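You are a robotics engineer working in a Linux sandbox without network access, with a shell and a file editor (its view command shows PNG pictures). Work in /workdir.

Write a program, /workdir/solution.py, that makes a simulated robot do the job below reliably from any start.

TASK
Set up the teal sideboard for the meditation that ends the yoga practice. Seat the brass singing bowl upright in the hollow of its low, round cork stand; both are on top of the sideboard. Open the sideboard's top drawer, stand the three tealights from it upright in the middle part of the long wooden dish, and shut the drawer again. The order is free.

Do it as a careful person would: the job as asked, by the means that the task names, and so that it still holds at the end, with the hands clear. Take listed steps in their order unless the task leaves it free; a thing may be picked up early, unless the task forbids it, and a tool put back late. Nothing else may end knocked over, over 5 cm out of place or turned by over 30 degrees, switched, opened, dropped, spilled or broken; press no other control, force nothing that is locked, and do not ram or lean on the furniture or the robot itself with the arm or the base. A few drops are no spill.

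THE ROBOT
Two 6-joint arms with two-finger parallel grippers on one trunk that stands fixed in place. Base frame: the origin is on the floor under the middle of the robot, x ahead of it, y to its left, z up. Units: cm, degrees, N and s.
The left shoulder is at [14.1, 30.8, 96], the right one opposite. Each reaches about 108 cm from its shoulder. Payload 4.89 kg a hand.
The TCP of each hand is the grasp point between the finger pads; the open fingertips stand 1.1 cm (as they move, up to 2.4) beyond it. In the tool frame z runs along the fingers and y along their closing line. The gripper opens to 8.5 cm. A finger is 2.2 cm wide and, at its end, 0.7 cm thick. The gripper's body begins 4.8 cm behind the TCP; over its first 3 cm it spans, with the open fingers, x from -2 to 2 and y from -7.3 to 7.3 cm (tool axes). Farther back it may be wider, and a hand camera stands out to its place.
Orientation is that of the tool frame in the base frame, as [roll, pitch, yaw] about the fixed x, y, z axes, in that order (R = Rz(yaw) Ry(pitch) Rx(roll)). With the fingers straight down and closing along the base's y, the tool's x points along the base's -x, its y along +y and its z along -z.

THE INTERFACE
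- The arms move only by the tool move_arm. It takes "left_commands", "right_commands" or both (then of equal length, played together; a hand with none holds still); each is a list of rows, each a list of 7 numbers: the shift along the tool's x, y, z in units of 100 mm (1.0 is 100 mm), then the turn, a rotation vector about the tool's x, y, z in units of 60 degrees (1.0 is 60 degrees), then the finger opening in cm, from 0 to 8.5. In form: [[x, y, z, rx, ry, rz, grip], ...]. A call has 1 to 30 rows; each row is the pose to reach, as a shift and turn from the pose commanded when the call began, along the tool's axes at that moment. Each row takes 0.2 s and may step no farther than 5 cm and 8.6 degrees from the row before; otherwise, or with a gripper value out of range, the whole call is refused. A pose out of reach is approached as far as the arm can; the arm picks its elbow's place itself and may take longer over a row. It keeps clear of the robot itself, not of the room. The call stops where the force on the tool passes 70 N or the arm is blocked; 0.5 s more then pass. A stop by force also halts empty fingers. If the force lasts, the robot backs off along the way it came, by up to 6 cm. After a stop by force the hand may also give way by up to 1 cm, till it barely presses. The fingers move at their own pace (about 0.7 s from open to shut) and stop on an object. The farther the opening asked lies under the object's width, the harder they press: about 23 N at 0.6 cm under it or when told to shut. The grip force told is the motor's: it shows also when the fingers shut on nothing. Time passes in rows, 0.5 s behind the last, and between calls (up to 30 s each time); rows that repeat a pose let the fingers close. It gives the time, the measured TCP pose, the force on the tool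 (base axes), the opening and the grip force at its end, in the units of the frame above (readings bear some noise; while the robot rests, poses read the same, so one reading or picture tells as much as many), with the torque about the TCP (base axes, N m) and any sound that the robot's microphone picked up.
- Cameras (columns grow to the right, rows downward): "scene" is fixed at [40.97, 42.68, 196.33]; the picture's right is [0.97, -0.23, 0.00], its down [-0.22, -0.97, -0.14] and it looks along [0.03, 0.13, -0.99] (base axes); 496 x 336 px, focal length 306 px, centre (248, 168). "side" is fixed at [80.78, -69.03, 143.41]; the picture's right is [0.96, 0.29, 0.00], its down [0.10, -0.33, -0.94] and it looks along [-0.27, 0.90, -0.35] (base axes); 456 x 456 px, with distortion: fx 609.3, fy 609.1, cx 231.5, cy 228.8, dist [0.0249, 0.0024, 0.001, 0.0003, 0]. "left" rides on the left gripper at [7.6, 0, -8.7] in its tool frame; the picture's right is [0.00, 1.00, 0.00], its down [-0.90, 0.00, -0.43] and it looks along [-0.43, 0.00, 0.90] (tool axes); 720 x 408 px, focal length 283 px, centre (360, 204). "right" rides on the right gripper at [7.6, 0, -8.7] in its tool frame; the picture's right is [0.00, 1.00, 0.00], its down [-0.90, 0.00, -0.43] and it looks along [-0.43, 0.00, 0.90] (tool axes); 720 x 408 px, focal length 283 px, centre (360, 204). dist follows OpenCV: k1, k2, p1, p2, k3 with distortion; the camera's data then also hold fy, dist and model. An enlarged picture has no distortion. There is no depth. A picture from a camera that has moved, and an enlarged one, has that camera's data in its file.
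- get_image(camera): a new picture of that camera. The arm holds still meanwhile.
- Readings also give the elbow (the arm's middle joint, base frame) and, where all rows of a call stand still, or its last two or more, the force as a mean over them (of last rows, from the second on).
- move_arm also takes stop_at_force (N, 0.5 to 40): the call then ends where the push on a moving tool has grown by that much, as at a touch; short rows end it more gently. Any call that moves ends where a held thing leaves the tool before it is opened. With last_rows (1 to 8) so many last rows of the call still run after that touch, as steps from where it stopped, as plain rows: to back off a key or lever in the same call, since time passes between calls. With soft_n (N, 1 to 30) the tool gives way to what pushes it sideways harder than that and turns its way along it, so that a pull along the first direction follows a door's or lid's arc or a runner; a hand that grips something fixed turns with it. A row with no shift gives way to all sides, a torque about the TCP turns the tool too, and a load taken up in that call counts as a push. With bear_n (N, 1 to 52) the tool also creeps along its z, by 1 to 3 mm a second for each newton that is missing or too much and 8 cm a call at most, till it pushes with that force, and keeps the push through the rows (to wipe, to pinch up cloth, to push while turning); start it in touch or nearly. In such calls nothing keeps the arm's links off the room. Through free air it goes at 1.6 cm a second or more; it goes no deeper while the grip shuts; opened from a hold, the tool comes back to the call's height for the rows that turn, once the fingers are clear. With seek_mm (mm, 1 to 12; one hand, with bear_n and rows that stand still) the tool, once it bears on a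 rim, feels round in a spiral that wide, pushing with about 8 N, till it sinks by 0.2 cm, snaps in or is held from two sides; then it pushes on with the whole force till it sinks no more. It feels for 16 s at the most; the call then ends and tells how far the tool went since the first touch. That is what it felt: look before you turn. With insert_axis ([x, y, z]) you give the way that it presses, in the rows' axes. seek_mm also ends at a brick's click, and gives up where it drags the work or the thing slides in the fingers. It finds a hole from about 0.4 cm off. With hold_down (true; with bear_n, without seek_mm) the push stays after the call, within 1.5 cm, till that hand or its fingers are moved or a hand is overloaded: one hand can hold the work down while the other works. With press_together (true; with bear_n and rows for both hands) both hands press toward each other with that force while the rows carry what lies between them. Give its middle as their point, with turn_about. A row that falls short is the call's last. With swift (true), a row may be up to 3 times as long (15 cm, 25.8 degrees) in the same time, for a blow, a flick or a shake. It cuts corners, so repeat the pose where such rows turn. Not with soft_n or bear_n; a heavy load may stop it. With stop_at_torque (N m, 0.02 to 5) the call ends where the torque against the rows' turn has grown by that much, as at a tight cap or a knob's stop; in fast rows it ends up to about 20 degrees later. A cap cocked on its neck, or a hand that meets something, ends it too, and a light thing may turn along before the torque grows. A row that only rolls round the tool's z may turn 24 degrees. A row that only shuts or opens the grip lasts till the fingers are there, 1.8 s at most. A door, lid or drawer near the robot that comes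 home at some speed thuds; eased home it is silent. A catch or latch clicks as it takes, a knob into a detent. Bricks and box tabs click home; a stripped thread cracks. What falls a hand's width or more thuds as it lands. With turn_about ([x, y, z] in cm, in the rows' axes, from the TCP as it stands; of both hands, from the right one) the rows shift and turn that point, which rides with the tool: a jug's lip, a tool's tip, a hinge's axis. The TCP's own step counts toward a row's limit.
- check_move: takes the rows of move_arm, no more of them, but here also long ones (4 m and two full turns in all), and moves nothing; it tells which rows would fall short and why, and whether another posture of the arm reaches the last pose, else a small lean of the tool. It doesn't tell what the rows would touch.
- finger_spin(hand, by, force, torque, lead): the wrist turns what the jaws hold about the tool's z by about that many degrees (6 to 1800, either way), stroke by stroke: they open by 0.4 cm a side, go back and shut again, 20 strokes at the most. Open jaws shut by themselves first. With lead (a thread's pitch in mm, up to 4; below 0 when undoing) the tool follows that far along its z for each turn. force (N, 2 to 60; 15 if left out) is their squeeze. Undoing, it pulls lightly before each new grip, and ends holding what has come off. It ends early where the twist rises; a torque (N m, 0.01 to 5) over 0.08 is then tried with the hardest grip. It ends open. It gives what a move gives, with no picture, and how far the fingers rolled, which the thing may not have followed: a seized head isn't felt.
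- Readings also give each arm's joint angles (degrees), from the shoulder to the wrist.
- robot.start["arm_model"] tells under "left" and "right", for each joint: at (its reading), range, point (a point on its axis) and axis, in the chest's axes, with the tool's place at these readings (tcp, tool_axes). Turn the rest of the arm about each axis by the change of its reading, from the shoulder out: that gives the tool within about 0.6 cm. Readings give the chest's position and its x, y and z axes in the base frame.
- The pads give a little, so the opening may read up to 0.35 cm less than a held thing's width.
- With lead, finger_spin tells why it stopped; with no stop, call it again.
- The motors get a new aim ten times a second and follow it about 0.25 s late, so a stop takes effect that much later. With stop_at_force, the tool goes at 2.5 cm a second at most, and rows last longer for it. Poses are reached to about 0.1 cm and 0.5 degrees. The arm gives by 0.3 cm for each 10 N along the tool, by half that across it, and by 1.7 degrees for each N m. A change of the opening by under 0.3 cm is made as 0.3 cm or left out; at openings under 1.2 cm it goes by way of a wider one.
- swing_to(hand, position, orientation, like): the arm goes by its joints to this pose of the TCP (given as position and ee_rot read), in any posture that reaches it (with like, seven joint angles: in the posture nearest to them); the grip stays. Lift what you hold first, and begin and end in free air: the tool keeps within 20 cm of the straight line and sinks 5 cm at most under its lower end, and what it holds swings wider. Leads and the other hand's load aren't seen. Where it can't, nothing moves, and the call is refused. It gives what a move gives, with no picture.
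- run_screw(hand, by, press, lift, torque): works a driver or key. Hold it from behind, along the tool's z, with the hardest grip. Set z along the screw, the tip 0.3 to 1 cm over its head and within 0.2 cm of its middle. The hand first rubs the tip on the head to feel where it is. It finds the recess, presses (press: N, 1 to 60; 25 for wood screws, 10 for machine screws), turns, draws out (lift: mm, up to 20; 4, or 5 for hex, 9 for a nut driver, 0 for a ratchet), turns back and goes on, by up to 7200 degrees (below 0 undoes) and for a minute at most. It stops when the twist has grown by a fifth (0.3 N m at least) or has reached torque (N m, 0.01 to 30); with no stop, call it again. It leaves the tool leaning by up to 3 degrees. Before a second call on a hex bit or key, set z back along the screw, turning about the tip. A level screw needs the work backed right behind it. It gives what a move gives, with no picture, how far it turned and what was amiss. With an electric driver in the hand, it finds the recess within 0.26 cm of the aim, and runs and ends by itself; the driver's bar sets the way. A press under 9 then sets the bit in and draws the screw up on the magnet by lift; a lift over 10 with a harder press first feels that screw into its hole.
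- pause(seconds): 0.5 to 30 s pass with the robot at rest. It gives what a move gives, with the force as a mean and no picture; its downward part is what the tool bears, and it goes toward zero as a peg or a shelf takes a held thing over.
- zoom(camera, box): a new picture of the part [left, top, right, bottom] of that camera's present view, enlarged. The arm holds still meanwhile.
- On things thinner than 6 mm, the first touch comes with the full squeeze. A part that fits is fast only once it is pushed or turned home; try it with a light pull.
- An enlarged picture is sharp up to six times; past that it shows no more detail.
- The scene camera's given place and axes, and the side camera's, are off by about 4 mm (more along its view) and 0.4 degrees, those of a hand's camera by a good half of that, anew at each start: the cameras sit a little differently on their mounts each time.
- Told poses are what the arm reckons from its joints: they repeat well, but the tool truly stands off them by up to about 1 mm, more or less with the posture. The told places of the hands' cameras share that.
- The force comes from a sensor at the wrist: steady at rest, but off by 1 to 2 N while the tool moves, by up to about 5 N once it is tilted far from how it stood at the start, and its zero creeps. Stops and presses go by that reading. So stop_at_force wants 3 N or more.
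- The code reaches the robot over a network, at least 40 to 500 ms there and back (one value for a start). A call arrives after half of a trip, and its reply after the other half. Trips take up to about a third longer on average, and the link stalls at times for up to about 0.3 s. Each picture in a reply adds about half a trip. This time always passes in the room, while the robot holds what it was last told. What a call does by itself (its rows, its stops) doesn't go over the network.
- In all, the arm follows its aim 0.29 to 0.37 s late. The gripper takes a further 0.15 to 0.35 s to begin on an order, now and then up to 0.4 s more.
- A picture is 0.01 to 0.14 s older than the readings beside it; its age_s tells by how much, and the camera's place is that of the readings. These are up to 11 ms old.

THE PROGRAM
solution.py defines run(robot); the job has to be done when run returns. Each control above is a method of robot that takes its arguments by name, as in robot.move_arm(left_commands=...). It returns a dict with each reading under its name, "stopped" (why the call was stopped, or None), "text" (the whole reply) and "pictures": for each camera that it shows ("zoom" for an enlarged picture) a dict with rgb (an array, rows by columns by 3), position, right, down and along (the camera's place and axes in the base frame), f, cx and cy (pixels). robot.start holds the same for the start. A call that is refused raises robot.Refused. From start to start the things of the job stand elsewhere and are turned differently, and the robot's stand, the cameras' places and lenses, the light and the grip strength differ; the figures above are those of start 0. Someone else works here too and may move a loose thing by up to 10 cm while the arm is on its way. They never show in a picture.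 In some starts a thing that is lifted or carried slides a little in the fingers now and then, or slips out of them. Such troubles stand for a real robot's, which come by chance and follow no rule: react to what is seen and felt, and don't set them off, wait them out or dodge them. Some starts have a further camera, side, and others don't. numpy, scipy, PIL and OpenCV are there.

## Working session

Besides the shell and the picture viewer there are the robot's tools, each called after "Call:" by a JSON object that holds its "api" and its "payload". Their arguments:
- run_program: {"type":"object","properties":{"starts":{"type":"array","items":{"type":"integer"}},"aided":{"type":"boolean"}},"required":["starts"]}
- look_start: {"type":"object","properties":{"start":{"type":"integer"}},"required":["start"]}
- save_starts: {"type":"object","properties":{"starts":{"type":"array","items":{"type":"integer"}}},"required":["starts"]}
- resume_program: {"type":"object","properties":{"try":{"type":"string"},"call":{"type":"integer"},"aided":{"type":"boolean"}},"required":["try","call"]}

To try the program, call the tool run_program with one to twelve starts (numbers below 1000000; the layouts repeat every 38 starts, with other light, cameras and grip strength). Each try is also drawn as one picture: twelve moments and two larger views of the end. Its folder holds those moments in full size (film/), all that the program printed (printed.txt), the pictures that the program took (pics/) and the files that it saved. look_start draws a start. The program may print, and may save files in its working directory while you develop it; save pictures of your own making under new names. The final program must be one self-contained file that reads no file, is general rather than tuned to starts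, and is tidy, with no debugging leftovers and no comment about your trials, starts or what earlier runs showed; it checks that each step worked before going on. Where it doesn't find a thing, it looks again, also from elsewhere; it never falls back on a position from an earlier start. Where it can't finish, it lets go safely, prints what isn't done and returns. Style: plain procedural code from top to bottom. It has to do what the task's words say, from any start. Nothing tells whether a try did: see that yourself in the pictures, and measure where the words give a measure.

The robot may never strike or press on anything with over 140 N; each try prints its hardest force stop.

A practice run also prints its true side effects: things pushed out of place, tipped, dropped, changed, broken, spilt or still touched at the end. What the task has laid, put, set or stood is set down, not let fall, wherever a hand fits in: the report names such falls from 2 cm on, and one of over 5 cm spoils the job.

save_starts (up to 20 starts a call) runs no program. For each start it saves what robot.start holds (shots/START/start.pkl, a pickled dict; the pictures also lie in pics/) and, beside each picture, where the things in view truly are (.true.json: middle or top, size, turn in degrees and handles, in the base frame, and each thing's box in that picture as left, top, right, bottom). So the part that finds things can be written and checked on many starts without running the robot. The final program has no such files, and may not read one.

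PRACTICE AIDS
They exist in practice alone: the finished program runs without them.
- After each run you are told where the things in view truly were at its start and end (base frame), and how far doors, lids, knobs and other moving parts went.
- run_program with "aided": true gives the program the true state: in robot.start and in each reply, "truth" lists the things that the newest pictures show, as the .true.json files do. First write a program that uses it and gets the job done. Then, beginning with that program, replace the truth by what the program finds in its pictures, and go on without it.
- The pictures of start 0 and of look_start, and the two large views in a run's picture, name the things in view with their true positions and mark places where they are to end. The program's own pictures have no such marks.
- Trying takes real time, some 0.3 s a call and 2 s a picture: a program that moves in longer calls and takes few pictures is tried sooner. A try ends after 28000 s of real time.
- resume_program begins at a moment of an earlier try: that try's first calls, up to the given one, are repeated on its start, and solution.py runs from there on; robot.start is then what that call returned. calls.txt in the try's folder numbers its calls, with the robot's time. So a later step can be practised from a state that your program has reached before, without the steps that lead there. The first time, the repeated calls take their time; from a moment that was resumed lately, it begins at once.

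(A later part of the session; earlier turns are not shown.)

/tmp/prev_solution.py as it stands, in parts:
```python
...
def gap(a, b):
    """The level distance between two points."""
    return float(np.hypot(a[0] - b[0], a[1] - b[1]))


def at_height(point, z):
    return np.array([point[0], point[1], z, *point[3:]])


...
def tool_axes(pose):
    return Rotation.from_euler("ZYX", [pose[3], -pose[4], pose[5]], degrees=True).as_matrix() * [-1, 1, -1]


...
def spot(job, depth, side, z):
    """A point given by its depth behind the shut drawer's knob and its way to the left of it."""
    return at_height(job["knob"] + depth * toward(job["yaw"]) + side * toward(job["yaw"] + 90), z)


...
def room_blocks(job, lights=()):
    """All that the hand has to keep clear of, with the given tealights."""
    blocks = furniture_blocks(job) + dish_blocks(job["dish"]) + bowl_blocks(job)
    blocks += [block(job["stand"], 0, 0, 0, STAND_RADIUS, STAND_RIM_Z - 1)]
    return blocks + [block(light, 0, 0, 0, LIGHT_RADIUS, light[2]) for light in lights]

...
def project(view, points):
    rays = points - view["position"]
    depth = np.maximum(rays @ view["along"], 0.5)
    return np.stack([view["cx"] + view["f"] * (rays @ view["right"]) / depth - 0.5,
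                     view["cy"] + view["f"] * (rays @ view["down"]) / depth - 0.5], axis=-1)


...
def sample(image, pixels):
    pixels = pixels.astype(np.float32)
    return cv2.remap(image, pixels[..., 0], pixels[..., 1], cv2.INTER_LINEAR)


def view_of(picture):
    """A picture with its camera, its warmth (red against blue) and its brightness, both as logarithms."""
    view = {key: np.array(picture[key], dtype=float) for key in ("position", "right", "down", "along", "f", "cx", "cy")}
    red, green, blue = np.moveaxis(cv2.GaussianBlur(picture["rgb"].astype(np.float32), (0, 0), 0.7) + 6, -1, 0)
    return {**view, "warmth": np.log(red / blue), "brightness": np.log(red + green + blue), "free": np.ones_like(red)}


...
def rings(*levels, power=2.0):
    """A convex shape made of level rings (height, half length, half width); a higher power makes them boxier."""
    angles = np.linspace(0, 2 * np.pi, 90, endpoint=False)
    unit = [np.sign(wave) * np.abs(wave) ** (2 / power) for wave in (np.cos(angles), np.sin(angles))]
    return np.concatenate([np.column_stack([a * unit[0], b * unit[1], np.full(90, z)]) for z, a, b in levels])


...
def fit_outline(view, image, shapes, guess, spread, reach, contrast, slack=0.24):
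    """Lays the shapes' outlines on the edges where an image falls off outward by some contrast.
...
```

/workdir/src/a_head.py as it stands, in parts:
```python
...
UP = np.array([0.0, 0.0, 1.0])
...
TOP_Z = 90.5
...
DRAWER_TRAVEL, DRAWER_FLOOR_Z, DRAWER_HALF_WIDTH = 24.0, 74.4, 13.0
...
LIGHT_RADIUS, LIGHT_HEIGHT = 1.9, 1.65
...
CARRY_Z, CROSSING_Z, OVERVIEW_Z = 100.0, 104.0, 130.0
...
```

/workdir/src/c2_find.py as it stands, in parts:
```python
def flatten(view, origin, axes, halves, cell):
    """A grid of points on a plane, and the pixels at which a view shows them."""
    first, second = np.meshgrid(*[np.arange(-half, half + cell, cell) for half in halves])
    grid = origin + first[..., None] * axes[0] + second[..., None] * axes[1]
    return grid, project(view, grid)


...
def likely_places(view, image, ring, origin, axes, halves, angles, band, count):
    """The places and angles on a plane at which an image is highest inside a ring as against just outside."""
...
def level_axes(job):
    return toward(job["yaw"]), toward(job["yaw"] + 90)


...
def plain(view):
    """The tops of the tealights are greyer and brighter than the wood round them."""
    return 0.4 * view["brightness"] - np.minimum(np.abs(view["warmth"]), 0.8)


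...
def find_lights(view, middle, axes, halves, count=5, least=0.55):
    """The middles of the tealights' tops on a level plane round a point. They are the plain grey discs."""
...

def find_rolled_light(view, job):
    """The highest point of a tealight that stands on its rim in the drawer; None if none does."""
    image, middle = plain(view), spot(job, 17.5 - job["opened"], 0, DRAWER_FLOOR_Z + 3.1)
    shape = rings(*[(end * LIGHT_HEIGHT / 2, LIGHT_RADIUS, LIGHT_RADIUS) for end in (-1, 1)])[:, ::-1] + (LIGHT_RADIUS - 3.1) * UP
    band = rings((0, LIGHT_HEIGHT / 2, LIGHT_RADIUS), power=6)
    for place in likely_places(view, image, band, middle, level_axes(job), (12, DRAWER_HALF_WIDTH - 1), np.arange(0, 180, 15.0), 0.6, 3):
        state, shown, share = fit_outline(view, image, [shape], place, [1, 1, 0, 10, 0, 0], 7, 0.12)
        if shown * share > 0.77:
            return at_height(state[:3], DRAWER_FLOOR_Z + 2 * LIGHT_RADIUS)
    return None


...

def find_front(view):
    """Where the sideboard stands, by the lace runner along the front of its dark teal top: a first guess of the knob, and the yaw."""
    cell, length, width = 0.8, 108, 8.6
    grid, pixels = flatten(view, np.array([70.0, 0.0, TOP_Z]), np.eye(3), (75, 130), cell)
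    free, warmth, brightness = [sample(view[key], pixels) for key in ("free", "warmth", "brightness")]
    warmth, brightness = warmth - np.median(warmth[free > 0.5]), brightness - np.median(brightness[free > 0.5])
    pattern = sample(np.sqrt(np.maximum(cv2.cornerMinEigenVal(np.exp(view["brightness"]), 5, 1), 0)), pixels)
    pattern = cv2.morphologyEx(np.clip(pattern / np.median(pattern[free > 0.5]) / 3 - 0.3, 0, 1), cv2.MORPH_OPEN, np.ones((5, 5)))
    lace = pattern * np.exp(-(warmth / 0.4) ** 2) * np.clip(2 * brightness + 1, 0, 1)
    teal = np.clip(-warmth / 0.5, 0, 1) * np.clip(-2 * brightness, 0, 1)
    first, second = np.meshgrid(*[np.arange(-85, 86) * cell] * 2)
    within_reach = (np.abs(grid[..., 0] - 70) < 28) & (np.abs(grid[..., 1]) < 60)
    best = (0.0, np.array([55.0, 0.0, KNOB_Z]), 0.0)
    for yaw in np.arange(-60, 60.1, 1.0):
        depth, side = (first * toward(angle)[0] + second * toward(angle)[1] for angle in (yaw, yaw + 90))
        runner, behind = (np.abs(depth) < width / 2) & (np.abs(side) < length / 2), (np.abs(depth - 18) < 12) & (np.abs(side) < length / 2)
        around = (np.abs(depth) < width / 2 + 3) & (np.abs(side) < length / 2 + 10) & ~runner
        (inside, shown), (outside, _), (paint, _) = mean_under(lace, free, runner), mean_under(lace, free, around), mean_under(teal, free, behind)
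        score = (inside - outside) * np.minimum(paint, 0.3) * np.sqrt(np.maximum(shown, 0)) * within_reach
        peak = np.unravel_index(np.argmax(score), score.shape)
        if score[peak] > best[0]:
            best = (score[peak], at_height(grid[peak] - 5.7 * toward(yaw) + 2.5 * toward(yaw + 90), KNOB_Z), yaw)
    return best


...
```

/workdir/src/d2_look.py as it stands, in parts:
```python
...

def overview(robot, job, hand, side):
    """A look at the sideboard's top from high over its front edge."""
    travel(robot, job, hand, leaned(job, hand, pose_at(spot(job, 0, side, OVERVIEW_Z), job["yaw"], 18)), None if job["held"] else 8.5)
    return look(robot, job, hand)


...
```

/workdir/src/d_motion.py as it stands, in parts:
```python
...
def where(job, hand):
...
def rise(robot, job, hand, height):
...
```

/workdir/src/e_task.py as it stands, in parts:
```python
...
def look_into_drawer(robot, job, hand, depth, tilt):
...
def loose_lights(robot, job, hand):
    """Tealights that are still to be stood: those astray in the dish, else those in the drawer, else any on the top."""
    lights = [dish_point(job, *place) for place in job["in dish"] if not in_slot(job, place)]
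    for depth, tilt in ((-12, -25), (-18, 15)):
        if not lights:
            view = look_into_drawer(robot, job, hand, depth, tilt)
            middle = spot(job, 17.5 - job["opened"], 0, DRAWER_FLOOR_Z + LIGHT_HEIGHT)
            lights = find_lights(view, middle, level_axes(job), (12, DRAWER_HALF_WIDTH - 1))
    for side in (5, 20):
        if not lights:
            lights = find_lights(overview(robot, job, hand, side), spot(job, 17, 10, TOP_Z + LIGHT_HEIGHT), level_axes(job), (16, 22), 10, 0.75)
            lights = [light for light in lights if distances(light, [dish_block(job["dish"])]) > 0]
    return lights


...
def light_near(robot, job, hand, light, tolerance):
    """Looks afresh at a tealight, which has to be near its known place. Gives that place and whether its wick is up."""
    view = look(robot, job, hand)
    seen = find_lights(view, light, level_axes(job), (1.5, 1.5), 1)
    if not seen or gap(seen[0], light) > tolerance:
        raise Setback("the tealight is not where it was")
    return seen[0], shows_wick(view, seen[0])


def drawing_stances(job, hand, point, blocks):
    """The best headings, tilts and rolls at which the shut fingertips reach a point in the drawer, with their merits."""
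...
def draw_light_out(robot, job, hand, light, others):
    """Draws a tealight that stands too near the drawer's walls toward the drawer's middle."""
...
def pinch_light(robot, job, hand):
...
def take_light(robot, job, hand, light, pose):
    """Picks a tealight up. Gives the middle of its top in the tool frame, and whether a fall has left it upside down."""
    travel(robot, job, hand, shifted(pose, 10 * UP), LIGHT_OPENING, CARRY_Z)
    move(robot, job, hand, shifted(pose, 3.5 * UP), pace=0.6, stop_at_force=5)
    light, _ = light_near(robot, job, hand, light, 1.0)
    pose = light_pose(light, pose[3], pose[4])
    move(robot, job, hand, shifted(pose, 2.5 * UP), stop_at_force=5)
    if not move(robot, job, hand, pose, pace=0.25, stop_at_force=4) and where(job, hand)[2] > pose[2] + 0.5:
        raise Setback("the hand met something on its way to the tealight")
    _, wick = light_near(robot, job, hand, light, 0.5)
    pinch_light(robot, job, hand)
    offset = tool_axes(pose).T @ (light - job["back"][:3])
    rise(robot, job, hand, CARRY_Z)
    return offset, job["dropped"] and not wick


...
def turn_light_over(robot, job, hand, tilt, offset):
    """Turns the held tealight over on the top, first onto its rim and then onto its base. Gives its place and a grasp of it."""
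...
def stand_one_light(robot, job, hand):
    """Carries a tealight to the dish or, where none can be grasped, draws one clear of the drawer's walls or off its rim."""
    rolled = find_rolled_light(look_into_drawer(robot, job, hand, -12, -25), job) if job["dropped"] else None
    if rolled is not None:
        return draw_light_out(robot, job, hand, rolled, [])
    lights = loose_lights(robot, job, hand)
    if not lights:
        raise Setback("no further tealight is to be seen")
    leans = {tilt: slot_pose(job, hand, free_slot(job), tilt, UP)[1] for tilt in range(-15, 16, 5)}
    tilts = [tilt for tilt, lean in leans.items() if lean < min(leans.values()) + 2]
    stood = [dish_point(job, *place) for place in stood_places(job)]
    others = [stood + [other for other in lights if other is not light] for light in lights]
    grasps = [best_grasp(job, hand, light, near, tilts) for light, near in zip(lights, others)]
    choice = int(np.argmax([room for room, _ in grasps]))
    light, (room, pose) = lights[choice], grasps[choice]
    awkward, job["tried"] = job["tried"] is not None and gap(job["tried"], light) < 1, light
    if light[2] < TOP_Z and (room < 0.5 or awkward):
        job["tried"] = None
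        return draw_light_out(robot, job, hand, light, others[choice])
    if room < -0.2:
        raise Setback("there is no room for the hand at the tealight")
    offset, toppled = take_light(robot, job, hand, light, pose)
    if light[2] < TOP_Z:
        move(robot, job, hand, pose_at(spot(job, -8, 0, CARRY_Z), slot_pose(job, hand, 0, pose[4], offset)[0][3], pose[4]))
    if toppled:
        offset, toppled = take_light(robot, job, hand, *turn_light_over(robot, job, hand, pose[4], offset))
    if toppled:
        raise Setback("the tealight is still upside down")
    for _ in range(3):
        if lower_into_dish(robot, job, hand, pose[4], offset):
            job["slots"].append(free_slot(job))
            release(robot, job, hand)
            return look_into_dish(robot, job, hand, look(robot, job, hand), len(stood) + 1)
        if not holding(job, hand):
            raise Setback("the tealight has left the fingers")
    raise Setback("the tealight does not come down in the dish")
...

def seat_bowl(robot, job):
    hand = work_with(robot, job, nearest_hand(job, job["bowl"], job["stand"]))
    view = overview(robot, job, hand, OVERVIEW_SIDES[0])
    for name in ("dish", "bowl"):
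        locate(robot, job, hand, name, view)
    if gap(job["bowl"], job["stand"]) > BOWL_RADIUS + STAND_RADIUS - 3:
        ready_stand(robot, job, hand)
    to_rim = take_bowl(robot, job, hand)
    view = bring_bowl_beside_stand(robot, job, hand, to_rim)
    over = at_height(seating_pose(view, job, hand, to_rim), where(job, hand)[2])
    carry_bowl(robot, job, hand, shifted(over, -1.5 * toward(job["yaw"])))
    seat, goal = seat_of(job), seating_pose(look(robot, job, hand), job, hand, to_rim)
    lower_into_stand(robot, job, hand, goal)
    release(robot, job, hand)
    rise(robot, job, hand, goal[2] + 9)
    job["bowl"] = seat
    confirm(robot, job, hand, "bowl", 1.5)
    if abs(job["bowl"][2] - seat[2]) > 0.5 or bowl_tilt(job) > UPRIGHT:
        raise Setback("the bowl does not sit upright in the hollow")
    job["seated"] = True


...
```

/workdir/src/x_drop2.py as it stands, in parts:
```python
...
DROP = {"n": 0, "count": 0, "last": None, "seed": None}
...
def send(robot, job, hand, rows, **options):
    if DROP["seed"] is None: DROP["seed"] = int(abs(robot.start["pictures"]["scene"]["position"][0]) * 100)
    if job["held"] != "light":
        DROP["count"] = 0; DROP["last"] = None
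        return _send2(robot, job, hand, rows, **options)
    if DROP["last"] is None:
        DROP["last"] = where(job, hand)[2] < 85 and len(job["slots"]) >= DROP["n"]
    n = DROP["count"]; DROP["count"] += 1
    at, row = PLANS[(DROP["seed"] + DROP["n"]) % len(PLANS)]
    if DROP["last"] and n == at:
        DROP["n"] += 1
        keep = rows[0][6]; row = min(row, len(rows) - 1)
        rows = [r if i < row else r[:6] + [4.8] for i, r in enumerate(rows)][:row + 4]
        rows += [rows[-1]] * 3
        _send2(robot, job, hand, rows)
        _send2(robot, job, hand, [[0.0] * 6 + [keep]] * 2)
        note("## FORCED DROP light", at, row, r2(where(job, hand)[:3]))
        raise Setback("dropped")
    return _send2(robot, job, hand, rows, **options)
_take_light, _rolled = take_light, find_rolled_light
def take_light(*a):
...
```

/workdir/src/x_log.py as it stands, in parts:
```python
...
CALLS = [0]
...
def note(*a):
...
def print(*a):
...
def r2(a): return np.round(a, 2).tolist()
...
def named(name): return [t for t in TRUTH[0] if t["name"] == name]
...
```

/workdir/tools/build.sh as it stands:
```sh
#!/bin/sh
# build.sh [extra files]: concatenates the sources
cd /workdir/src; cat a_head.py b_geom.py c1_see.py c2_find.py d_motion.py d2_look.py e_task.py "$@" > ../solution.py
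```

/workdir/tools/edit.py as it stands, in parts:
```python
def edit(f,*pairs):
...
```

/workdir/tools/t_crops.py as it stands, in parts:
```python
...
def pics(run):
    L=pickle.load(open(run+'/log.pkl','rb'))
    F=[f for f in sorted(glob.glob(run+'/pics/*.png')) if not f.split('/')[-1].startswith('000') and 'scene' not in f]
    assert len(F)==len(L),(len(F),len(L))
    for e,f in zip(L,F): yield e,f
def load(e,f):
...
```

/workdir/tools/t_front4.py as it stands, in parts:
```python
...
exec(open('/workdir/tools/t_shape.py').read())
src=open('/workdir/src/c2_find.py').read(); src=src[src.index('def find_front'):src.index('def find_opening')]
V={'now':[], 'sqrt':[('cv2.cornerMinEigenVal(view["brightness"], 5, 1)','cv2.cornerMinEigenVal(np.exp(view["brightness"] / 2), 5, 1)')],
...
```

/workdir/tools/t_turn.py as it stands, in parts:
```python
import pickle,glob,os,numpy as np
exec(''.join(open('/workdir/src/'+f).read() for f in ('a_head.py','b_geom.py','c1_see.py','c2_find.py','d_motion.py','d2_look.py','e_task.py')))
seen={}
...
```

View /tmp/v.png

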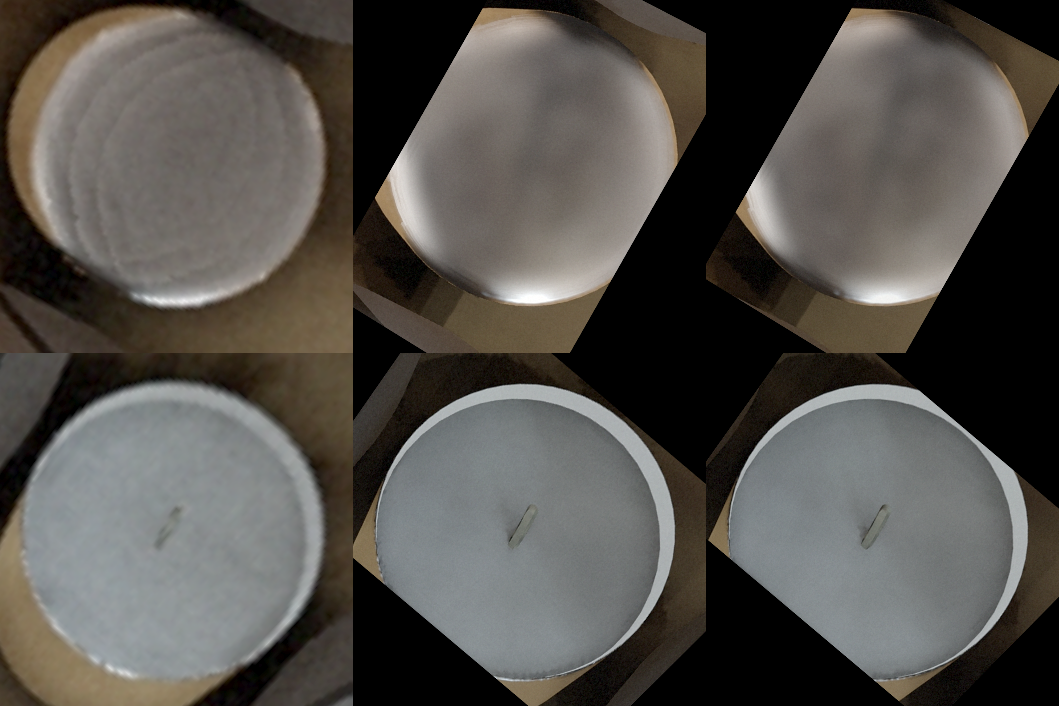

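```bash
cd /workdir && python3 - <<'E'
import sys,re; sys.path.insert(0,'tools')
from edit import edit
s=open('src/c2_find.py').read()
a=s.index('def find_rolled_light'); b=s.index('def find_front')
s=s[:a]+'''def find_rolled_lights(view, middle, axes, halves):
    """The highest points of tealights that stand on their rims. The plane is that of an upright tealight's top."""
    image, band = plain(view), rings((0, LIGHT_HEIGHT / 2, LIGHT_RADIUS), power=6)
    shape = rings(*[(end * LIGHT_HEIGHT / 2, LIGHT_RADIUS, LIGHT_RADIUS) for end in (-1, 1)])[:, ::-1]
    places = likely_places(view, image, band, middle + 1.45 * UP, axes, halves, np.arange(0, 180, 15.0), 0.6, 3)
    fits = [fit_outline(view, image, [shape], at_height(place, middle[2] - LIGHT_HEIGHT + LIGHT_RADIUS), [1, 1, 0, 10, 0, 0], 7, 0.12)
            for place in places]
    return [state[:3] + LIGHT_RADIUS * UP for state, shown, share in fits if shown * share > 0.77]


'''+s[b:]
open('src/c2_find.py','w').write(s)
edit('d2_look.py',('''def overview(robot''','''def shows_wick(robot, hand, view, light):
    """Whether an enlarged part of a view shows a wick in the middle of a tealight's top. The underside is smooth."""
    pixel = project(view, light)
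    picture = robot.zoom(camera=hand, box=[int(edge) for edge in (*(pixel - 32), *(pixel + 32))])["pictures"]["zoom"]
    zoom = {**view_of(picture), "position": view["position"]}
    patch = sample(cv2.GaussianBlur(zoom["brightness"], (0, 0), 2), flatten(zoom, light, np.eye(3), (0.7, 0.7), 0.04)[1])
    return np.abs(patch - cv2.medianBlur(patch, 5)).max() > 0.08


def overview(robot'''))
edit('e_task.py',
('''    rolled = find_rolled_light(look_into_drawer(robot, job, hand, -12, -25), job) if job["dropped"] else None
    if rolled is not None:
        return draw_light_out(robot, job, hand, rolled, [])
''',''),
('''            middle = spot(job, 17.5 - job["opened"], 0, DRAWER_FLOOR_Z + LIGHT_HEIGHT)
            lights = find_lights(view, middle, level_axes(job), (12, DRAWER_HALF_WIDTH - 1))
''','''            plane = spot(job, 17.5 - job["opened"], 0, DRAWER_FLOOR_Z + LIGHT_HEIGHT), level_axes(job), (12, DRAWER_HALF_WIDTH - 1)
            lights = (job["dropped"] and find_rolled_lights(view, *plane)) or find_lights(view, *plane)
'''),
('''    if light[2] < TOP_Z and (room < 0.5 or awkward):
''','''    if light[2] < TOP_Z and (room < 0.5 or awkward or light[2] > DRAWER_FLOOR_Z + 1.5 * LIGHT_HEIGHT):
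'''),
('''Gives that place and whether its wick is up."""''','''Gives its place and the view."""'''),
('''    return seen[0], shows_wick(view, seen[0])
''','''    return seen[0], view
'''),
('''and whether a fall has left it upside down."""''','''and whether it is upright."""'''),
('''    _, wick = light_near(robot, job, hand, light, 0.5)
    pinch_light(robot, job, hand)
    offset = tool_axes(pose).T @ (light - job["back"][:3])
    rise(robot, job, hand, CARRY_Z)
    return offset, job["dropped"] and not wick
''','''    seen, view = light_near(robot, job, hand, light, 0.5)
    upright = shows_wick(robot, hand, view, seen)
    pinch_light(robot, job, hand)
    rise(robot, job, hand, CARRY_Z)
    return tool_axes(pose).T @ (light - job["back"][:3]), upright
'''),
('''    offset, toppled = take_light(robot, job, hand, light, pose)
''','''    offset, upright = take_light(robot, job, hand, light, pose)
'''),
('''    if toppled:
        offset, toppled = take_light(robot, job, hand, *turn_light_over(robot, job, hand, pose[4], offset))
    if toppled:
''','''    if not upright:
        offset, upright = take_light(robot, job, hand, *turn_light_over(robot, job, hand, pose[4], offset))
    if not upright:
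'''))
s=open('src/x_drop2.py').read()
a=s.index('_take_light, _rolled'); b=s.index('def seat_bowl')
s=s[:a]+s[b:]
s=s.replace('''        DROP["n"] += 1
''','''        DROP["n"] += 1; DROP["last"] = False
''').replace('note("## FORCED DROP light", at, row, r2(where(job, hand)[:3]))','note("## FORCED DROP light", at, row, r2(where(job, hand)[:3]))')
open('src/x_drop2.py','w').write(s)
open('src/x_log.py','a').write('''_rolled = find_rolled_lights
def find_rolled_lights(*a):
    r = _rolled(*a); note("   F rolled", [r2(x) for x in r], [(t["centre"], t["tilt"]) for t in named("tealight")]); return r
_wick, _median = shows_wick, cv2.medianBlur
def shows_wick(robot, hand, view, light):
    seen = []
    def spy(patch, k):
        m = _median(patch, k); seen.append(float(np.abs(patch - m).max())); return m
    cv2.medianBlur = spy
    r = _wick(robot, hand, view, light); cv2.medianBlur = _median; CALLS[0] += 1
    T = named("tealight")
    note("   WICK", r, round(seen[0], 3), min(T, key=lambda t: gap(t["centre"], light))["tilt"] if T else "")
    return r
''')
E
sed -i "s/and 'scene' not in f\]/and 'scene' not in f and 'zoom' not in f]/" tools/t_crops.py
cat > /tmp/r.py <<'E'
exec(open('/workdir/tools/t_crops.py').read().split("if __name__")[0])
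exec(''.join(open('/workdir/src/'+f).read() for f in ('d_motion.py','d2_look.py','e_task.py')))
for run in sorted(glob.glob('runs/031*')+glob.glob('runs/035*')):
  n=0
  for e,f in pics(run):
    if not e['tag'].startswith('look_into_drawer'): continue
    T=[t for t in e['truth'] if t['name']=='tealight' and t['centre'][2]<80 and abs(t['tilt']-90)<30]
    v=load(e,f); job=e['job']
    R=find_rolled_lights(v,spot(job,17.5-job['opened'],0,DRAWER_FLOOR_Z+LIGHT_HEIGHT),level_axes(job),(12,12))
    if (T or R) and n<4:
        n+=1; print(run[5:],e['call'],round(v['pose'][4]),[t['centre'] for t in T],np.round(R,1).tolist(), len(drawing_stances(job,e['camera'],np.array(T[0]['centre'])+1.9*UP,room_blocks(job))) if T and n==1 else '')
E
python3 /tmp/r.py
```

```text
031_start102 41 -25 [[48.9, -19.9, 76.4]] [[48.9, -19.9, 78.2]] 538
031_start102 49 -25 [[48.9, -19.9, 76.4]] [[49.0, -19.9, 78.2]] 
031_start102 59 -25 [[48.1, -16.8, 76.4]] [[48.1, -16.8, 78.2]] 
031_start102 67 -25 [[48.1, -16.8, 76.4]] [[48.1, -16.8, 78.2]] 
031_start106 204 15 [] [[68.9, -1.2, 78.2]] 
031_start106 210 15 [] [[68.9, -1.1, 78.2]] 
031_start106 222 15 [] [[68.7, -1.2, 78.2]] 
031_start106 228 15 [] [[68.9, -1.2, 78.2]] 
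031_start110 223 -25 [[60.8, -15.3, 76.4]] [[60.8, -15.3, 78.2]] 513
031_start110 231 -25 [[60.8, -15.3, 76.4]] [[60.7, -15.3, 78.2]] 
031_start110 241 -25 [[59.0, -12.9, 76.4]] [[59.0, -12.9, 78.2]] 
031_start110 249 -25 [[59.0, -12.9, 76.4]] [[59.0, -12.8, 78.2]] 
031_start111 158 -25 [[57.4, -14.8, 76.4]] [[57.4, -15.0, 78.2]] 507
031_start111 255 -25 [[57.4, -14.8, 76.4]] [[57.4, -15.2, 78.2]] 
031_start111 265 -25 [[57.1, -15.0, 76.4]] [[57.2, -15.3, 78.2]] 
031_start111 273 -25 [[57.1, -15.0, 76.4]] [[57.1, -15.2, 78.2]] 
035_start118 43 -25 [[63.9, 1.3, 76.3]] [] 0
035_start118 45 -25 [[63.9, 1.3, 76.3]] [] 
035_start118 70 -25 [[63.9, 1.3, 76.3]] [] 
035_start118 72 -25 [[63.9, 1.3, 76.3]] [] 
```

```bash
cd /workdir && grep -A2 "^204 look" runs/031_start106/trace.txt | cut -c1-200; grep "F knob" runs/031_start106/trace.txt | head -1; tools/build.sh x_log.py x_drop2.py; python3 -c "import ast;ast.parse(open('solution.py').read())"
```

```text
204 look look_into_drawer/loose_lights
   F lights [[69.72, -0.96, 76.05]] ERR [[-0.08, 0.14]] true [([69.8, -1.1, 75.3], 180)]
## Setback: there is no room for the hand at the tealight.
   F knob [69.32, -9.89, 80.0] ERR [0.12, 0.11, 0.0]
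```

Call:
{"api": "run_program", "payload": {"starts": [120,122,123,124,125,126,127,128], "aided": true}}

```text
start 120: the program ran to its end; ended at 643 s after 271 calls; force stops 0; side effects: tealight was dropped, not set down; tealight was dropped, not set down; tealight was dropped, not set down; picture: runs/038_start120/film.png
truly, at the start (base frame, cm): singing bowl middle [87.1, 29.6, 94.7], turned 103.0 degrees; bowl ring top [89.2, 6.0, 91.3], turned 40.0 degrees; top drawer of the sideboard middle [73.1, -10.0, 78.3], slid to 0.0 (shut 0.0, open 24.0); long dish top [73.2, 0.5, 91.3], turned -90.0 degrees; round white shell middle [72.0, -34.8, 99.9], turned -165.0 degrees; lace runner middle [64.8, -12.3, 90.5], its own corners [[60.4, 41.9, 90.6], [59.9, -66.0, 90.6], [68.4, -66.5, 90.6], [68.8, 41.5, 90.6]], 100% lying open; candle glass middle [76.2, -24.2, 98.0], turned -90.0 degrees; pale blue candle middle [76.2, -24.2, 96.6], turned -90.0 degrees; small wooden plinth middle [72.5, -34.2, 93.6], turned -100.0 degrees; sailboat picture in the dark frame middle [88.5, -42.0, 107.8], turned -97.0 degrees; long wooden dish middle [73.2, 0.5, 93.0], turned -90.0 degrees; white conch shell middle [72.7, -55.3, 96.8], turned -145.0 degrees
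truly, at the end (base frame, cm): singing bowl middle [87.1, 29.6, 94.7], turned 103.0 degrees; bowl ring top [89.2, 6.0, 91.3], turned 40.0 degrees; top drawer of the sideboard middle [73.1, -10.0, 78.3], slid to 0.0 (shut 0.0, open 24.0); tealight middle [73.2, -5.5, 92.1], turned 151.0 degrees; long dish top [73.2, 0.5, 91.3], turned -90.0 degrees; tealight middle [73.1, 6.5, 92.1], turned 138.0 degrees; tealight middle [73.3, 0.5, 92.1], turned 28.0 degrees; white conch shell middle [72.7, -55.3, 96.8], turned -145.0 degrees; ink flower tile middle [76.6, 49.5, 98.7], turned -122.0 degrees; cork lid middle [87.5, 51.0, 126.6], turned -90.0 degrees; blue speckled glass ball middle [87.5, 51.0, 133.9], turned -90.0 degrees; carved stopper middle [85.0, 80.0, 102.1], turned -90.0 degrees
truly, parts that move: top drawer of the sideboard slides from 0 (shut) to 240 (open) mm: 0 at the start, 0 to 240 on the way, 0 at the end; second drawer of the sideboard slides from 0 (shut) to 240 (open) mm: 0 at the start, 0 to 0 on the way, 0 at the end; middle drawer of the sideboard slides from 0 (shut) to 240 (open) mm: 0 at the start, 0 to 0 on the way, 0 at the end; left glass door of the sideboard turns from 0 (shut) to 105 (open) degrees: 0 at the start, 0 to 0 on the way, 0 at the end
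Setback: dropped.
Setback: dropped.
Setback: dropped.

start 122: the program ran to its end; ended at 594 s after 244 calls; force stops 0; side effects: tealight was dropped, not set down; tealight was dropped, not set down; picture: runs/038_start122/film.png
truly, at the start (base frame, cm): singing bowl middle [80.8, 25.8, 94.7], turned -175.0 degrees; bowl ring top [89.5, 7.2, 91.3], turned -39.0 degrees; top drawer of the sideboard middle [73.1, -15.0, 78.3], slid to 0.0 (shut 0.0, open 24.0); long dish top [73.2, -4.5, 91.3], turned -90.0 degrees; round white shell middle [72.0, -39.8, 99.9], turned -165.0 degrees; lace runner middle [64.8, -17.3, 90.5], its own corners [[60.4, 36.9, 90.6], [59.9, -71.0, 90.6], [68.4, -71.5, 90.6], [68.8, 36.5, 90.6]], 100% lying open; candle glass middle [76.2, -29.2, 98.0], turned -90.0 degrees; pale blue candle middle [76.2, -29.2, 96.6], turned -90.0 degrees; small wooden plinth middle [72.5, -39.2, 93.6], turned -100.0 degrees; sailboat picture in the dark frame middle [88.5, -47.0, 107.8], turned -97.0 degrees
truly, at the end (base frame, cm): singing bowl middle [80.8, 25.8, 94.7], turned -175.0 degrees; bowl ring top [89.5, 7.2, 91.3], turned -39.0 degrees; top drawer of the sideboard middle [73.1, -15.0, 78.3], slid to 0.0 (shut 0.0, open 24.0); tealight middle [73.2, -10.3, 92.1], turned -32.0 degrees; long dish top [73.2, -4.5, 91.3], turned -90.0 degrees; tealight middle [73.1, 1.7, 92.1], turned 118.0 degrees; tealight middle [73.1, -4.1, 92.1], turned -151.0 degrees; white conch shell middle [72.7, -60.3, 96.8], turned -145.0 degrees; carved stopper middle [85.0, 75.0, 102.1], turned -90.0 degrees; ink flower tile middle [76.6, 44.5, 98.7], turned -122.0 degrees; cork lid middle [87.5, 46.0, 126.6], turned -90.0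 degrees; round white shell middle [72.0, -39.8, 99.9], turned -165.0 degrees; blue speckled glass ball middle [87.5, 46.0, 133.9], turned -90.0 degrees
truly, parts that move: top drawer of the sideboard slides from 0 (shut) to 240 (open) mm: 0 at the start, 0 to 240 on the way, 0 at the end; second drawer of the sideboard slides from 0 (shut) to 240 (open) mm: 0 at the start, 0 to 0 on the way, 0 at the end; middle drawer of the sideboard slides from 0 (shut) to 240 (open) mm: 0 at the start, 0 to 0 on the way, 0 at the end; left glass door of the sideboard turns from 0 (shut) to 105 (open) degrees: 0 at the start, 0 to 0 on the way, 0 at the end; right glass door of the sideboard turns from 0 (shut) to 105 (open) degrees: 0 at the start, 0 to 0 on the way, 0 at the end
Setback: dropped.
Setback: the tealight is not where it was.
Setback: dropped.
Setback: dropped.

start 123: the program ran to its end; ended at 867 s after 285 calls; force stops 0; side effects: tealight tipped; tealight was dropped, not set down; picture: runs/038_start123/film.png
truly, at the start (base frame, cm): singing bowl middle [89.1, 27.1, 94.7], turned 12.0 degrees; bowl ring top [90.9, -0.6, 91.3], turned 102.0 degrees; top drawer of the sideboard middle [73.1, -15.0, 78.3], slid to 0.0 (shut 0.0, open 24.0); long dish top [73.2, -4.5, 91.3], turned -90.0 degrees; lace runner middle [64.8, -17.3, 90.5], its own corners [[60.4, 36.9, 90.6], [59.9, -71.0, 90.6], [68.4, -71.5, 90.6], [68.8, 36.5, 90.6]], 100% lying open; round white shell middle [72.0, -39.8, 99.9], turned -165.0 degrees; candle glass middle [76.2, -29.2, 98.0], turned -90.0 degrees; pale blue candle middle [76.2, -29.2, 96.6], turned -90.0 degrees
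truly, at the end (base frame, cm): singing bowl middle [89.1, 27.1, 94.7], turned 12.0 degrees; bowl ring top [90.9, -0.6, 91.3], turned 102.0 degrees; top drawer of the sideboard middle [73.1, -15.0, 78.3], slid to -0.0 (shut 0.0, open 24.0); tealight middle [73.3, -3.7, 76.5], turned -122.0 degrees; long dish top [73.2, -4.5, 91.3], turned -90.0 degrees; tealight middle [73.1, 1.4, 92.1], turned -170.0 degrees; white conch shell middle [72.7, -60.3, 96.8], turned -145.0 degrees; carved stopper middle [85.0, 75.0, 102.1], turned -90.0 degrees; ink flower tile middle [76.6, 44.5, 98.7], turned -122.0 degrees; round white shell middle [72.0, -39.8, 99.9], turned -165.0 degrees; cork lid middle [87.5, 46.0, 126.6], turned -90.0 degrees; blue speckled glass ball middle [87.5, 46.0, 133.9], turned -90.0 degrees
truly, parts that move: top drawer of the sideboard slides from 0 (shut) to 240 (open) mm: 0 at the start, 0 to 240 on the way, -0 at the end; second drawer of the sideboard slides from 0 (shut) to 240 (open) mm: 0 at the start, 0 to 0 on the way, 0 at the end; middle drawer of the sideboard slides from 0 (shut) to 240 (open) mm: 0 at the start, 0 to 0 on the way, 0 at the end; left glass door of the sideboard turns from 0 (shut) to 105 (open) degrees: 0 at the start, 0 to 0 on the way, 0 at the end; right glass door of the sideboard turns from 0 (shut) to 105 (open) degrees: 0 at the start, 0 to 0 on the way, 0 at the end
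Setback: dropped.
Setback: the tealight is not where it was.
Setback: dropped.
Setback: the fingertips did not come down on the thing to be drawn.
Setback: the fingertips did not come down on the thing to be drawn.
Setback: the fingertips did not come down on the thing to be drawn.
Setback: the fingertips did not come down on the thing to be drawn.
Setback: the fingertips did not come down on the thing to be drawn.
Setback: the fingertips did not come down on the thing to be drawn.
Setback: the fingertips did not come down on the thing to be drawn.
Setback: the fingertips did not come down on the thing to be drawn.
Setback: the fingertips did not come down on the thing to be drawn.
Not done: only 1 of the 3 tealights stand in the dish's middle part.

start 124: the program ran to its end; ended at 712 s after 292 calls; force stops 0; side effects: tealight tipped; tealight was dropped, not set down; tealight was dropped, not set down; picture: runs/038_start124/film.png
truly, at the start (base frame, cm): singing bowl middle [98.6, 26.8, 94.7], turned -81.0 degrees; bowl ring top [98.1, 7.0, 91.3], turned 3.0 degrees; top drawer of the sideboard middle [83.1, -15.0, 78.3], slid to 0.0 (shut 0.0, open 24.0); long dish top [83.2, -4.5, 91.3], turned -90.0 degrees
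truly, at the end (base frame, cm): singing bowl middle [98.6, 26.8, 94.7], turned -81.0 degrees; bowl ring top [98.1, 7.0, 91.3], turned 3.0 degrees; top drawer of the sideboard middle [83.1, -15.0, 78.3], slid to 0.0 (shut 0.0, open 24.0); tealight middle [83.1, 1.5, 92.1], turned 74.0 degrees; long dish top [83.2, -4.5, 91.3], turned -90.0 degrees; tealight middle [83.1, -10.5, 92.1], turned 116.0 degrees; tealight middle [94.0, -12.0, 75.3], turned -89.0 degrees
truly, parts that move: top drawer of the sideboard slides from 0 (shut) to 240 (open) mm: 0 at the start, 0 to 240 on the way, 0 at the end; second drawer of the sideboard slides from 0 (shut) to 240 (open) mm: 0 at the start, 0 to 0 on the way, 0 at the end; middle drawer of the sideboard slides from 0 (shut) to 240 (open) mm: 0 at the start, 0 to 0 on the way, 0 at the end; left glass door of the sideboard turns from 0 (shut) to 105 (open) degrees: 0 at the start, 0 to 0 on the way, 0 at the end; right glass door of the sideboard turns from 0 (shut) to 105 (open) degrees: 0 at the start, 0 to 0 on the way, 0 at the end
Setback: dropped.
Setback: dropped.
Setback: dropped.
Setback: there is no room for the hand at the tealight.
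Setback: there is no room for the hand at the tealight.
Setback: there is no room for the hand at the tealight.
Setback: there is no room for the hand at the tealight.
Setback: there is no room for the hand at the tealight.
Setback: there is no room for the hand at the tealight.
Setback: there is no room for the hand at the tealight.
Setback: there is no room for the hand at the tealight.
Setback: there is no room for the hand at the tealight.
Not done: only 2 of the 3 tealights stand in the dish's middle part.

start 125: the program ran to its end; ended at 681 s after 270 calls; force stops 0; side effects: tealight was dropped, not set down; tealight was dropped, not set down; tealight was dropped, not set down; picture: runs/038_start125/film.png
truly, at the start (base frame, cm): singing bowl middle [80.4, 25.9, 94.7], turned -76.0 degrees; bowl ring top [87.0, -2.4, 91.3], turned -115.0 degrees; top drawer of the sideboard middle [73.1, -15.0, 78.3], slid to 0.0 (shut 0.0, open 24.0); long dish top [73.2, -4.5, 91.3], turned -90.0 degrees; round white shell middle [72.0, -39.8, 99.9], turned -165.0 degrees; lace runner middle [64.8, -17.3, 90.5], its own corners [[60.4, 37.0, 90.6], [59.9, -71.0, 90.6], [68.4, -71.5, 90.6], [68.8, 36.5, 90.6]], 100% lying open; candle glass middle [76.2, -29.2, 98.0], turned -90.0 degrees; pale blue candle middle [76.2, -29.2, 96.6], turned -90.0 degrees; small wooden plinth middle [72.5, -39.2, 93.6], turned -100.0 degrees; ink flower tile middle [76.6, 44.5, 98.7], turned -122.0 degrees; long wooden dish middle [73.2, -4.5, 93.0], turned -90.0 degrees; sailboat picture in the dark frame middle [88.5, -47.0, 107.8], turned -97.0 degrees; cork lid middle [87.5, 46.0, 126.6], turned -90.0 degrees; tall glass jar middle [87.5, 46.0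, 107.7], turned -90.0 degrees
truly, at the end (base frame, cm): singing bowl middle [80.4, 25.9, 94.7], turned -76.0 degrees; bowl ring top [87.0, -2.4, 91.3], turned -115.0 degrees; top drawer of the sideboard middle [73.1, -15.0, 78.3], slid to 0.0 (shut 0.0, open 24.0); tealight middle [73.1, -10.3, 92.1], turned 160.0 degrees; long dish top [73.2, -4.5, 91.3], turned -90.0 degrees; tealight middle [73.1, 1.6, 92.1], turned -179.0 degrees; tealight middle [73.1, -4.1, 92.1], turned 113.0 degrees; white conch shell middle [72.7, -60.3, 96.8], turned -145.0 degrees; carved stopper middle [85.0, 75.0, 102.1], turned -90.0 degrees; ink flower tile middle [76.6, 44.5, 98.7], turned -122.0 degrees; cork lid middle [87.5, 46.0, 126.6], turned -90.0 degrees; round white shell middle [72.0, -39.8, 99.9], turned -165.0 degrees; blue speckled glass ball middle [87.5, 46.0, 133.9], turned -90.0 degrees
truly, parts that move: top drawer of the sideboard slides from 0 (shut) to 240 (open) mm: 0 at the start, 0 to 240 on the way, 0 at the end; second drawer of the sideboard slides from 0 (shut) to 240 (open) mm: 0 at the start, 0 to 0 on the way, 0 at the end; middle drawer of the sideboard slides from 0 (shut) to 240 (open) mm: 0 at the start, 0 to 0 on the way, 0 at the end; left glass door of the sideboard turns from 0 (shut) to 105 (open) degrees: 0 at the start, 0 to 0 on the way, 0 at the end; right glass door of the sideboard turns from 0 (shut) to 105 (open) degrees: 0 at the start, 0 to 0 on the way, 0 at the end
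Setback: dropped.
Setback: dropped.
Setback: dropped.
Setback: the tealight is not where it was.

start 126: the program ran to its end; ended at 685 s after 250 calls; force stops 0; side effects: tealight was dropped, not set down; tealight was dropped, not set down; picture: runs/038_start126/film.png
truly, at the start (base frame, cm): singing bowl middle [98.8, 22.5, 94.7], turned 17.0 degrees; bowl ring top [96.5, 3.0, 91.3], turned -90.0 degrees; top drawer of the sideboard middle [83.1, -15.0, 78.3], slid to 0.0 (shut 0.0, open 24.0); long dish top [83.2, -4.5, 91.3], turned -90.0 degrees; lace runner middle [74.8, -17.3, 90.5], its own corners [[70.4, 37.0, 90.6], [69.9, -71.0, 90.6], [78.4, -71.5, 90.6], [78.8, 36.5, 90.6]], 100% lying open; round white shell middle [82.0, -39.8, 99.9], turned -165.0 degrees; small wooden plinth middle [82.5, -39.2, 93.6], turned -100.0 degrees; candle glass middle [86.2, -29.2, 98.0], turned -90.0 degrees; pale blue candle middle [86.2, -29.2, 96.6], turned -90.0 degrees
truly, at the end (base frame, cm): singing bowl middle [98.8, 22.5, 94.7], turned 17.0 degrees; bowl ring top [96.5, 3.0, 91.3], turned -90.0 degrees; top drawer of the sideboard middle [83.1, -15.0, 78.3], slid to 0.0 (shut 0.0, open 24.0); tealight middle [83.2, 1.6, 92.1], turned 38.0 degrees; long dish top [83.2, -4.5, 91.3], turned -90.0 degrees; tealight middle [83.1, -10.5, 92.1], turned -157.0 degrees; tealight middle [83.2, -4.5, 92.1], turned -128.0 degrees
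truly, parts that move: top drawer of the sideboard slides from 0 (shut) to 240 (open) mm: 0 at the start, 0 to 240 on the way, 0 at the end; second drawer of the sideboard slides from 0 (shut) to 240 (open) mm: 0 at the start, 0 to 0 on the way, 0 at the end; middle drawer of the sideboard slides from 0 (shut) to 240 (open) mm: 0 at the start, 0 to 0 on the way, 0 at the end; left glass door of the sideboard turns from 0 (shut) to 105 (open) degrees: 0 at the start, 0 to 0 on the way, 0 at the end
Setback: dropped.
Setback: dropped.
Setback: the fingertips did not come down on the thing to be drawn.
Setback: dropped.

start 127: the program ran to its end; ended at 498 s after 220 calls; force stops 0; side effects: tealight was dropped, not set down; tealight was dropped, not set down; picture: runs/038_start127/film.png
truly, at the start (base frame, cm): singing bowl middle [89.0, 20.7, 94.7], turned 165.0 degrees; bowl ring top [89.8, 1.1, 91.3], turned -10.0 degrees; top drawer of the sideboard middle [73.1, -20.0, 78.3], slid to 0.0 (shut 0.0, open 24.0); long dish top [69.7, -6.4, 91.4], turned -86.0 degrees; ink flower tile middle [76.6, 39.5, 98.7], turned -122.0 degrees; lace runner middle [64.8, -22.3, 90.5], its own corners [[60.4, 31.9, 90.6], [59.9, -76.0, 90.6], [68.4, -76.5, 90.6], [68.8, 31.5, 90.6]], 100% lying open; long wooden dish middle [69.7, -6.4, 93.1], turned -86.0 degrees; tall glass jar middle [87.5, 41.0, 107.7], turned -90.0 degrees
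truly, at the end (base frame, cm): singing bowl middle [89.0, 20.7, 94.7], turned 165.0 degrees; bowl ring top [89.8, 1.1, 91.3], turned -10.0 degrees; top drawer of the sideboard middle [73.1, -20.0, 78.3], slid to 0.0 (shut 0.0, open 24.0); tealight middle [69.6, -0.4, 92.2], turned 24.0 degrees; long dish top [69.9, -6.4, 91.4], turned -87.0 degrees; tealight middle [70.2, -12.4, 92.2], turned -170.0 degrees; tealight middle [70.0, -6.4, 92.2], turned -74.0 degrees; white conch shell middle [72.7, -65.3, 96.8], turned -145.0 degrees; round white shell middle [72.0, -44.8, 99.9], turned -165.0 degrees; sailboat picture in the dark frame middle [88.5, -52.0, 107.8], turned -97.0 degrees
truly, parts that move: top drawer of the sideboard slides from 0 (shut) to 240 (open) mm: 0 at the start, 0 to 240 on the way, 0 at the end; second drawer of the sideboard slides from 0 (shut) to 240 (open) mm: 0 at the start, 0 to 0 on the way, 0 at the end; middle drawer of the sideboard slides from 0 (shut) to 240 (open) mm: 0 at the start, 0 to 0 on the way, 0 at the end; left glass door of the sideboard turns from 0 (shut) to 105 (open) degrees: 0 at the start, 0 to 0 on the way, 0 at the end; right glass door of the sideboard turns from 0 (shut) to 105 (open) degrees: 0 at the start, 0 to 0 on the way, 0 at the end
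Setback: dropped.
Setback: dropped.
Setback: dropped.

start 128: the program ran to its end; ended at 973 s after 379 calls; force stops 0; side effects: tealight was dropped, not set down; tealight was dropped, not set down; tealight was dropped, not set down; picture: runs/038_start128/film.png
truly, at the start (base frame, cm): singing bowl middle [84.7, 31.4, 94.7], turned -83.0 degrees; bowl ring top [90.5, 13.2, 91.3], turned -119.0 degrees; top drawer of the sideboard middle [73.1, -10.0, 78.3], slid to 0.0 (shut 0.0, open 24.0); long dish top [73.2, 0.5, 91.3], turned -90.0 degrees; lace runner middle [64.8, -12.3, 90.5], its own corners [[60.4, 41.9, 90.6], [59.9, -66.0, 90.6], [68.4, -66.5, 90.6], [68.8, 41.5, 90.6]], 100% lying open; candle glass middle [76.2, -24.2, 98.0], turned -90.0 degrees; pale blue candle middle [76.2, -24.2, 96.6], turned -90.0 degrees; round white shell middle [72.0, -34.8, 99.9], turned -165.0 degrees; long wooden dish middle [73.2, 0.5, 93.0], turned -90.0 degrees; small wooden plinth middle [72.5, -34.2, 93.6], turned -100.0 degrees; ink flower tile middle [76.6, 49.5, 98.7], turned -122.0 degrees; sailboat picture in the dark frame middle [88.5, -42.0, 107.8], turned -97.0 degrees
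truly, at the end (base frame, cm): singing bowl middle [84.7, 31.4, 94.7], turned -83.0 degrees; bowl ring top [90.5, 13.2, 91.3], turned -119.0 degrees; top drawer of the sideboard middle [73.1, -10.0, 78.3], slid to 0.0 (shut 0.0, open 24.0); tealight middle [73.3, 6.5, 92.1], turned -56.0 degrees; long dish top [73.2, 0.5, 91.3], turned -90.0 degrees; tealight middle [73.1, -5.5, 92.1], turned -9.0 degrees; tealight middle [73.2, 0.5, 92.1], turned 117.0 degrees; white conch shell middle [72.7, -55.3, 96.8], turned -145.0 degrees; ink flower tile middle [76.6, 49.5, 98.7], turned -122.0 degrees; cork lid middle [87.5, 51.0, 126.6], turned -90.0 degrees; carved stopper middle [85.0, 80.0, 102.1], turned -90.0 degrees
truly, parts that move: top drawer of the sideboard slides from 0 (shut) to 240 (open) mm: 0 at the start, 0 to 240 on the way, 0 at the end; second drawer of the sideboard slides from 0 (shut) to 240 (open) mm: 0 at the start, 0 to 0 on the way, 0 at the end; middle drawer of the sideboard slides from 0 (shut) to 240 (open) mm: 0 at the start, 0 to 0 on the way, 0 at the end; left glass door of the sideboard turns from 0 (shut) to 105 (open) degrees: 0 at the start, 0 to 0 on the way, 0 at the end; right glass door of the sideboard turns from 0 (shut) to 105 (open) degrees: 0 at the start, 0 to 0 on the way, 0 at the end
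Setback: dropped.
Setback: dropped.
Setback: dropped.
```

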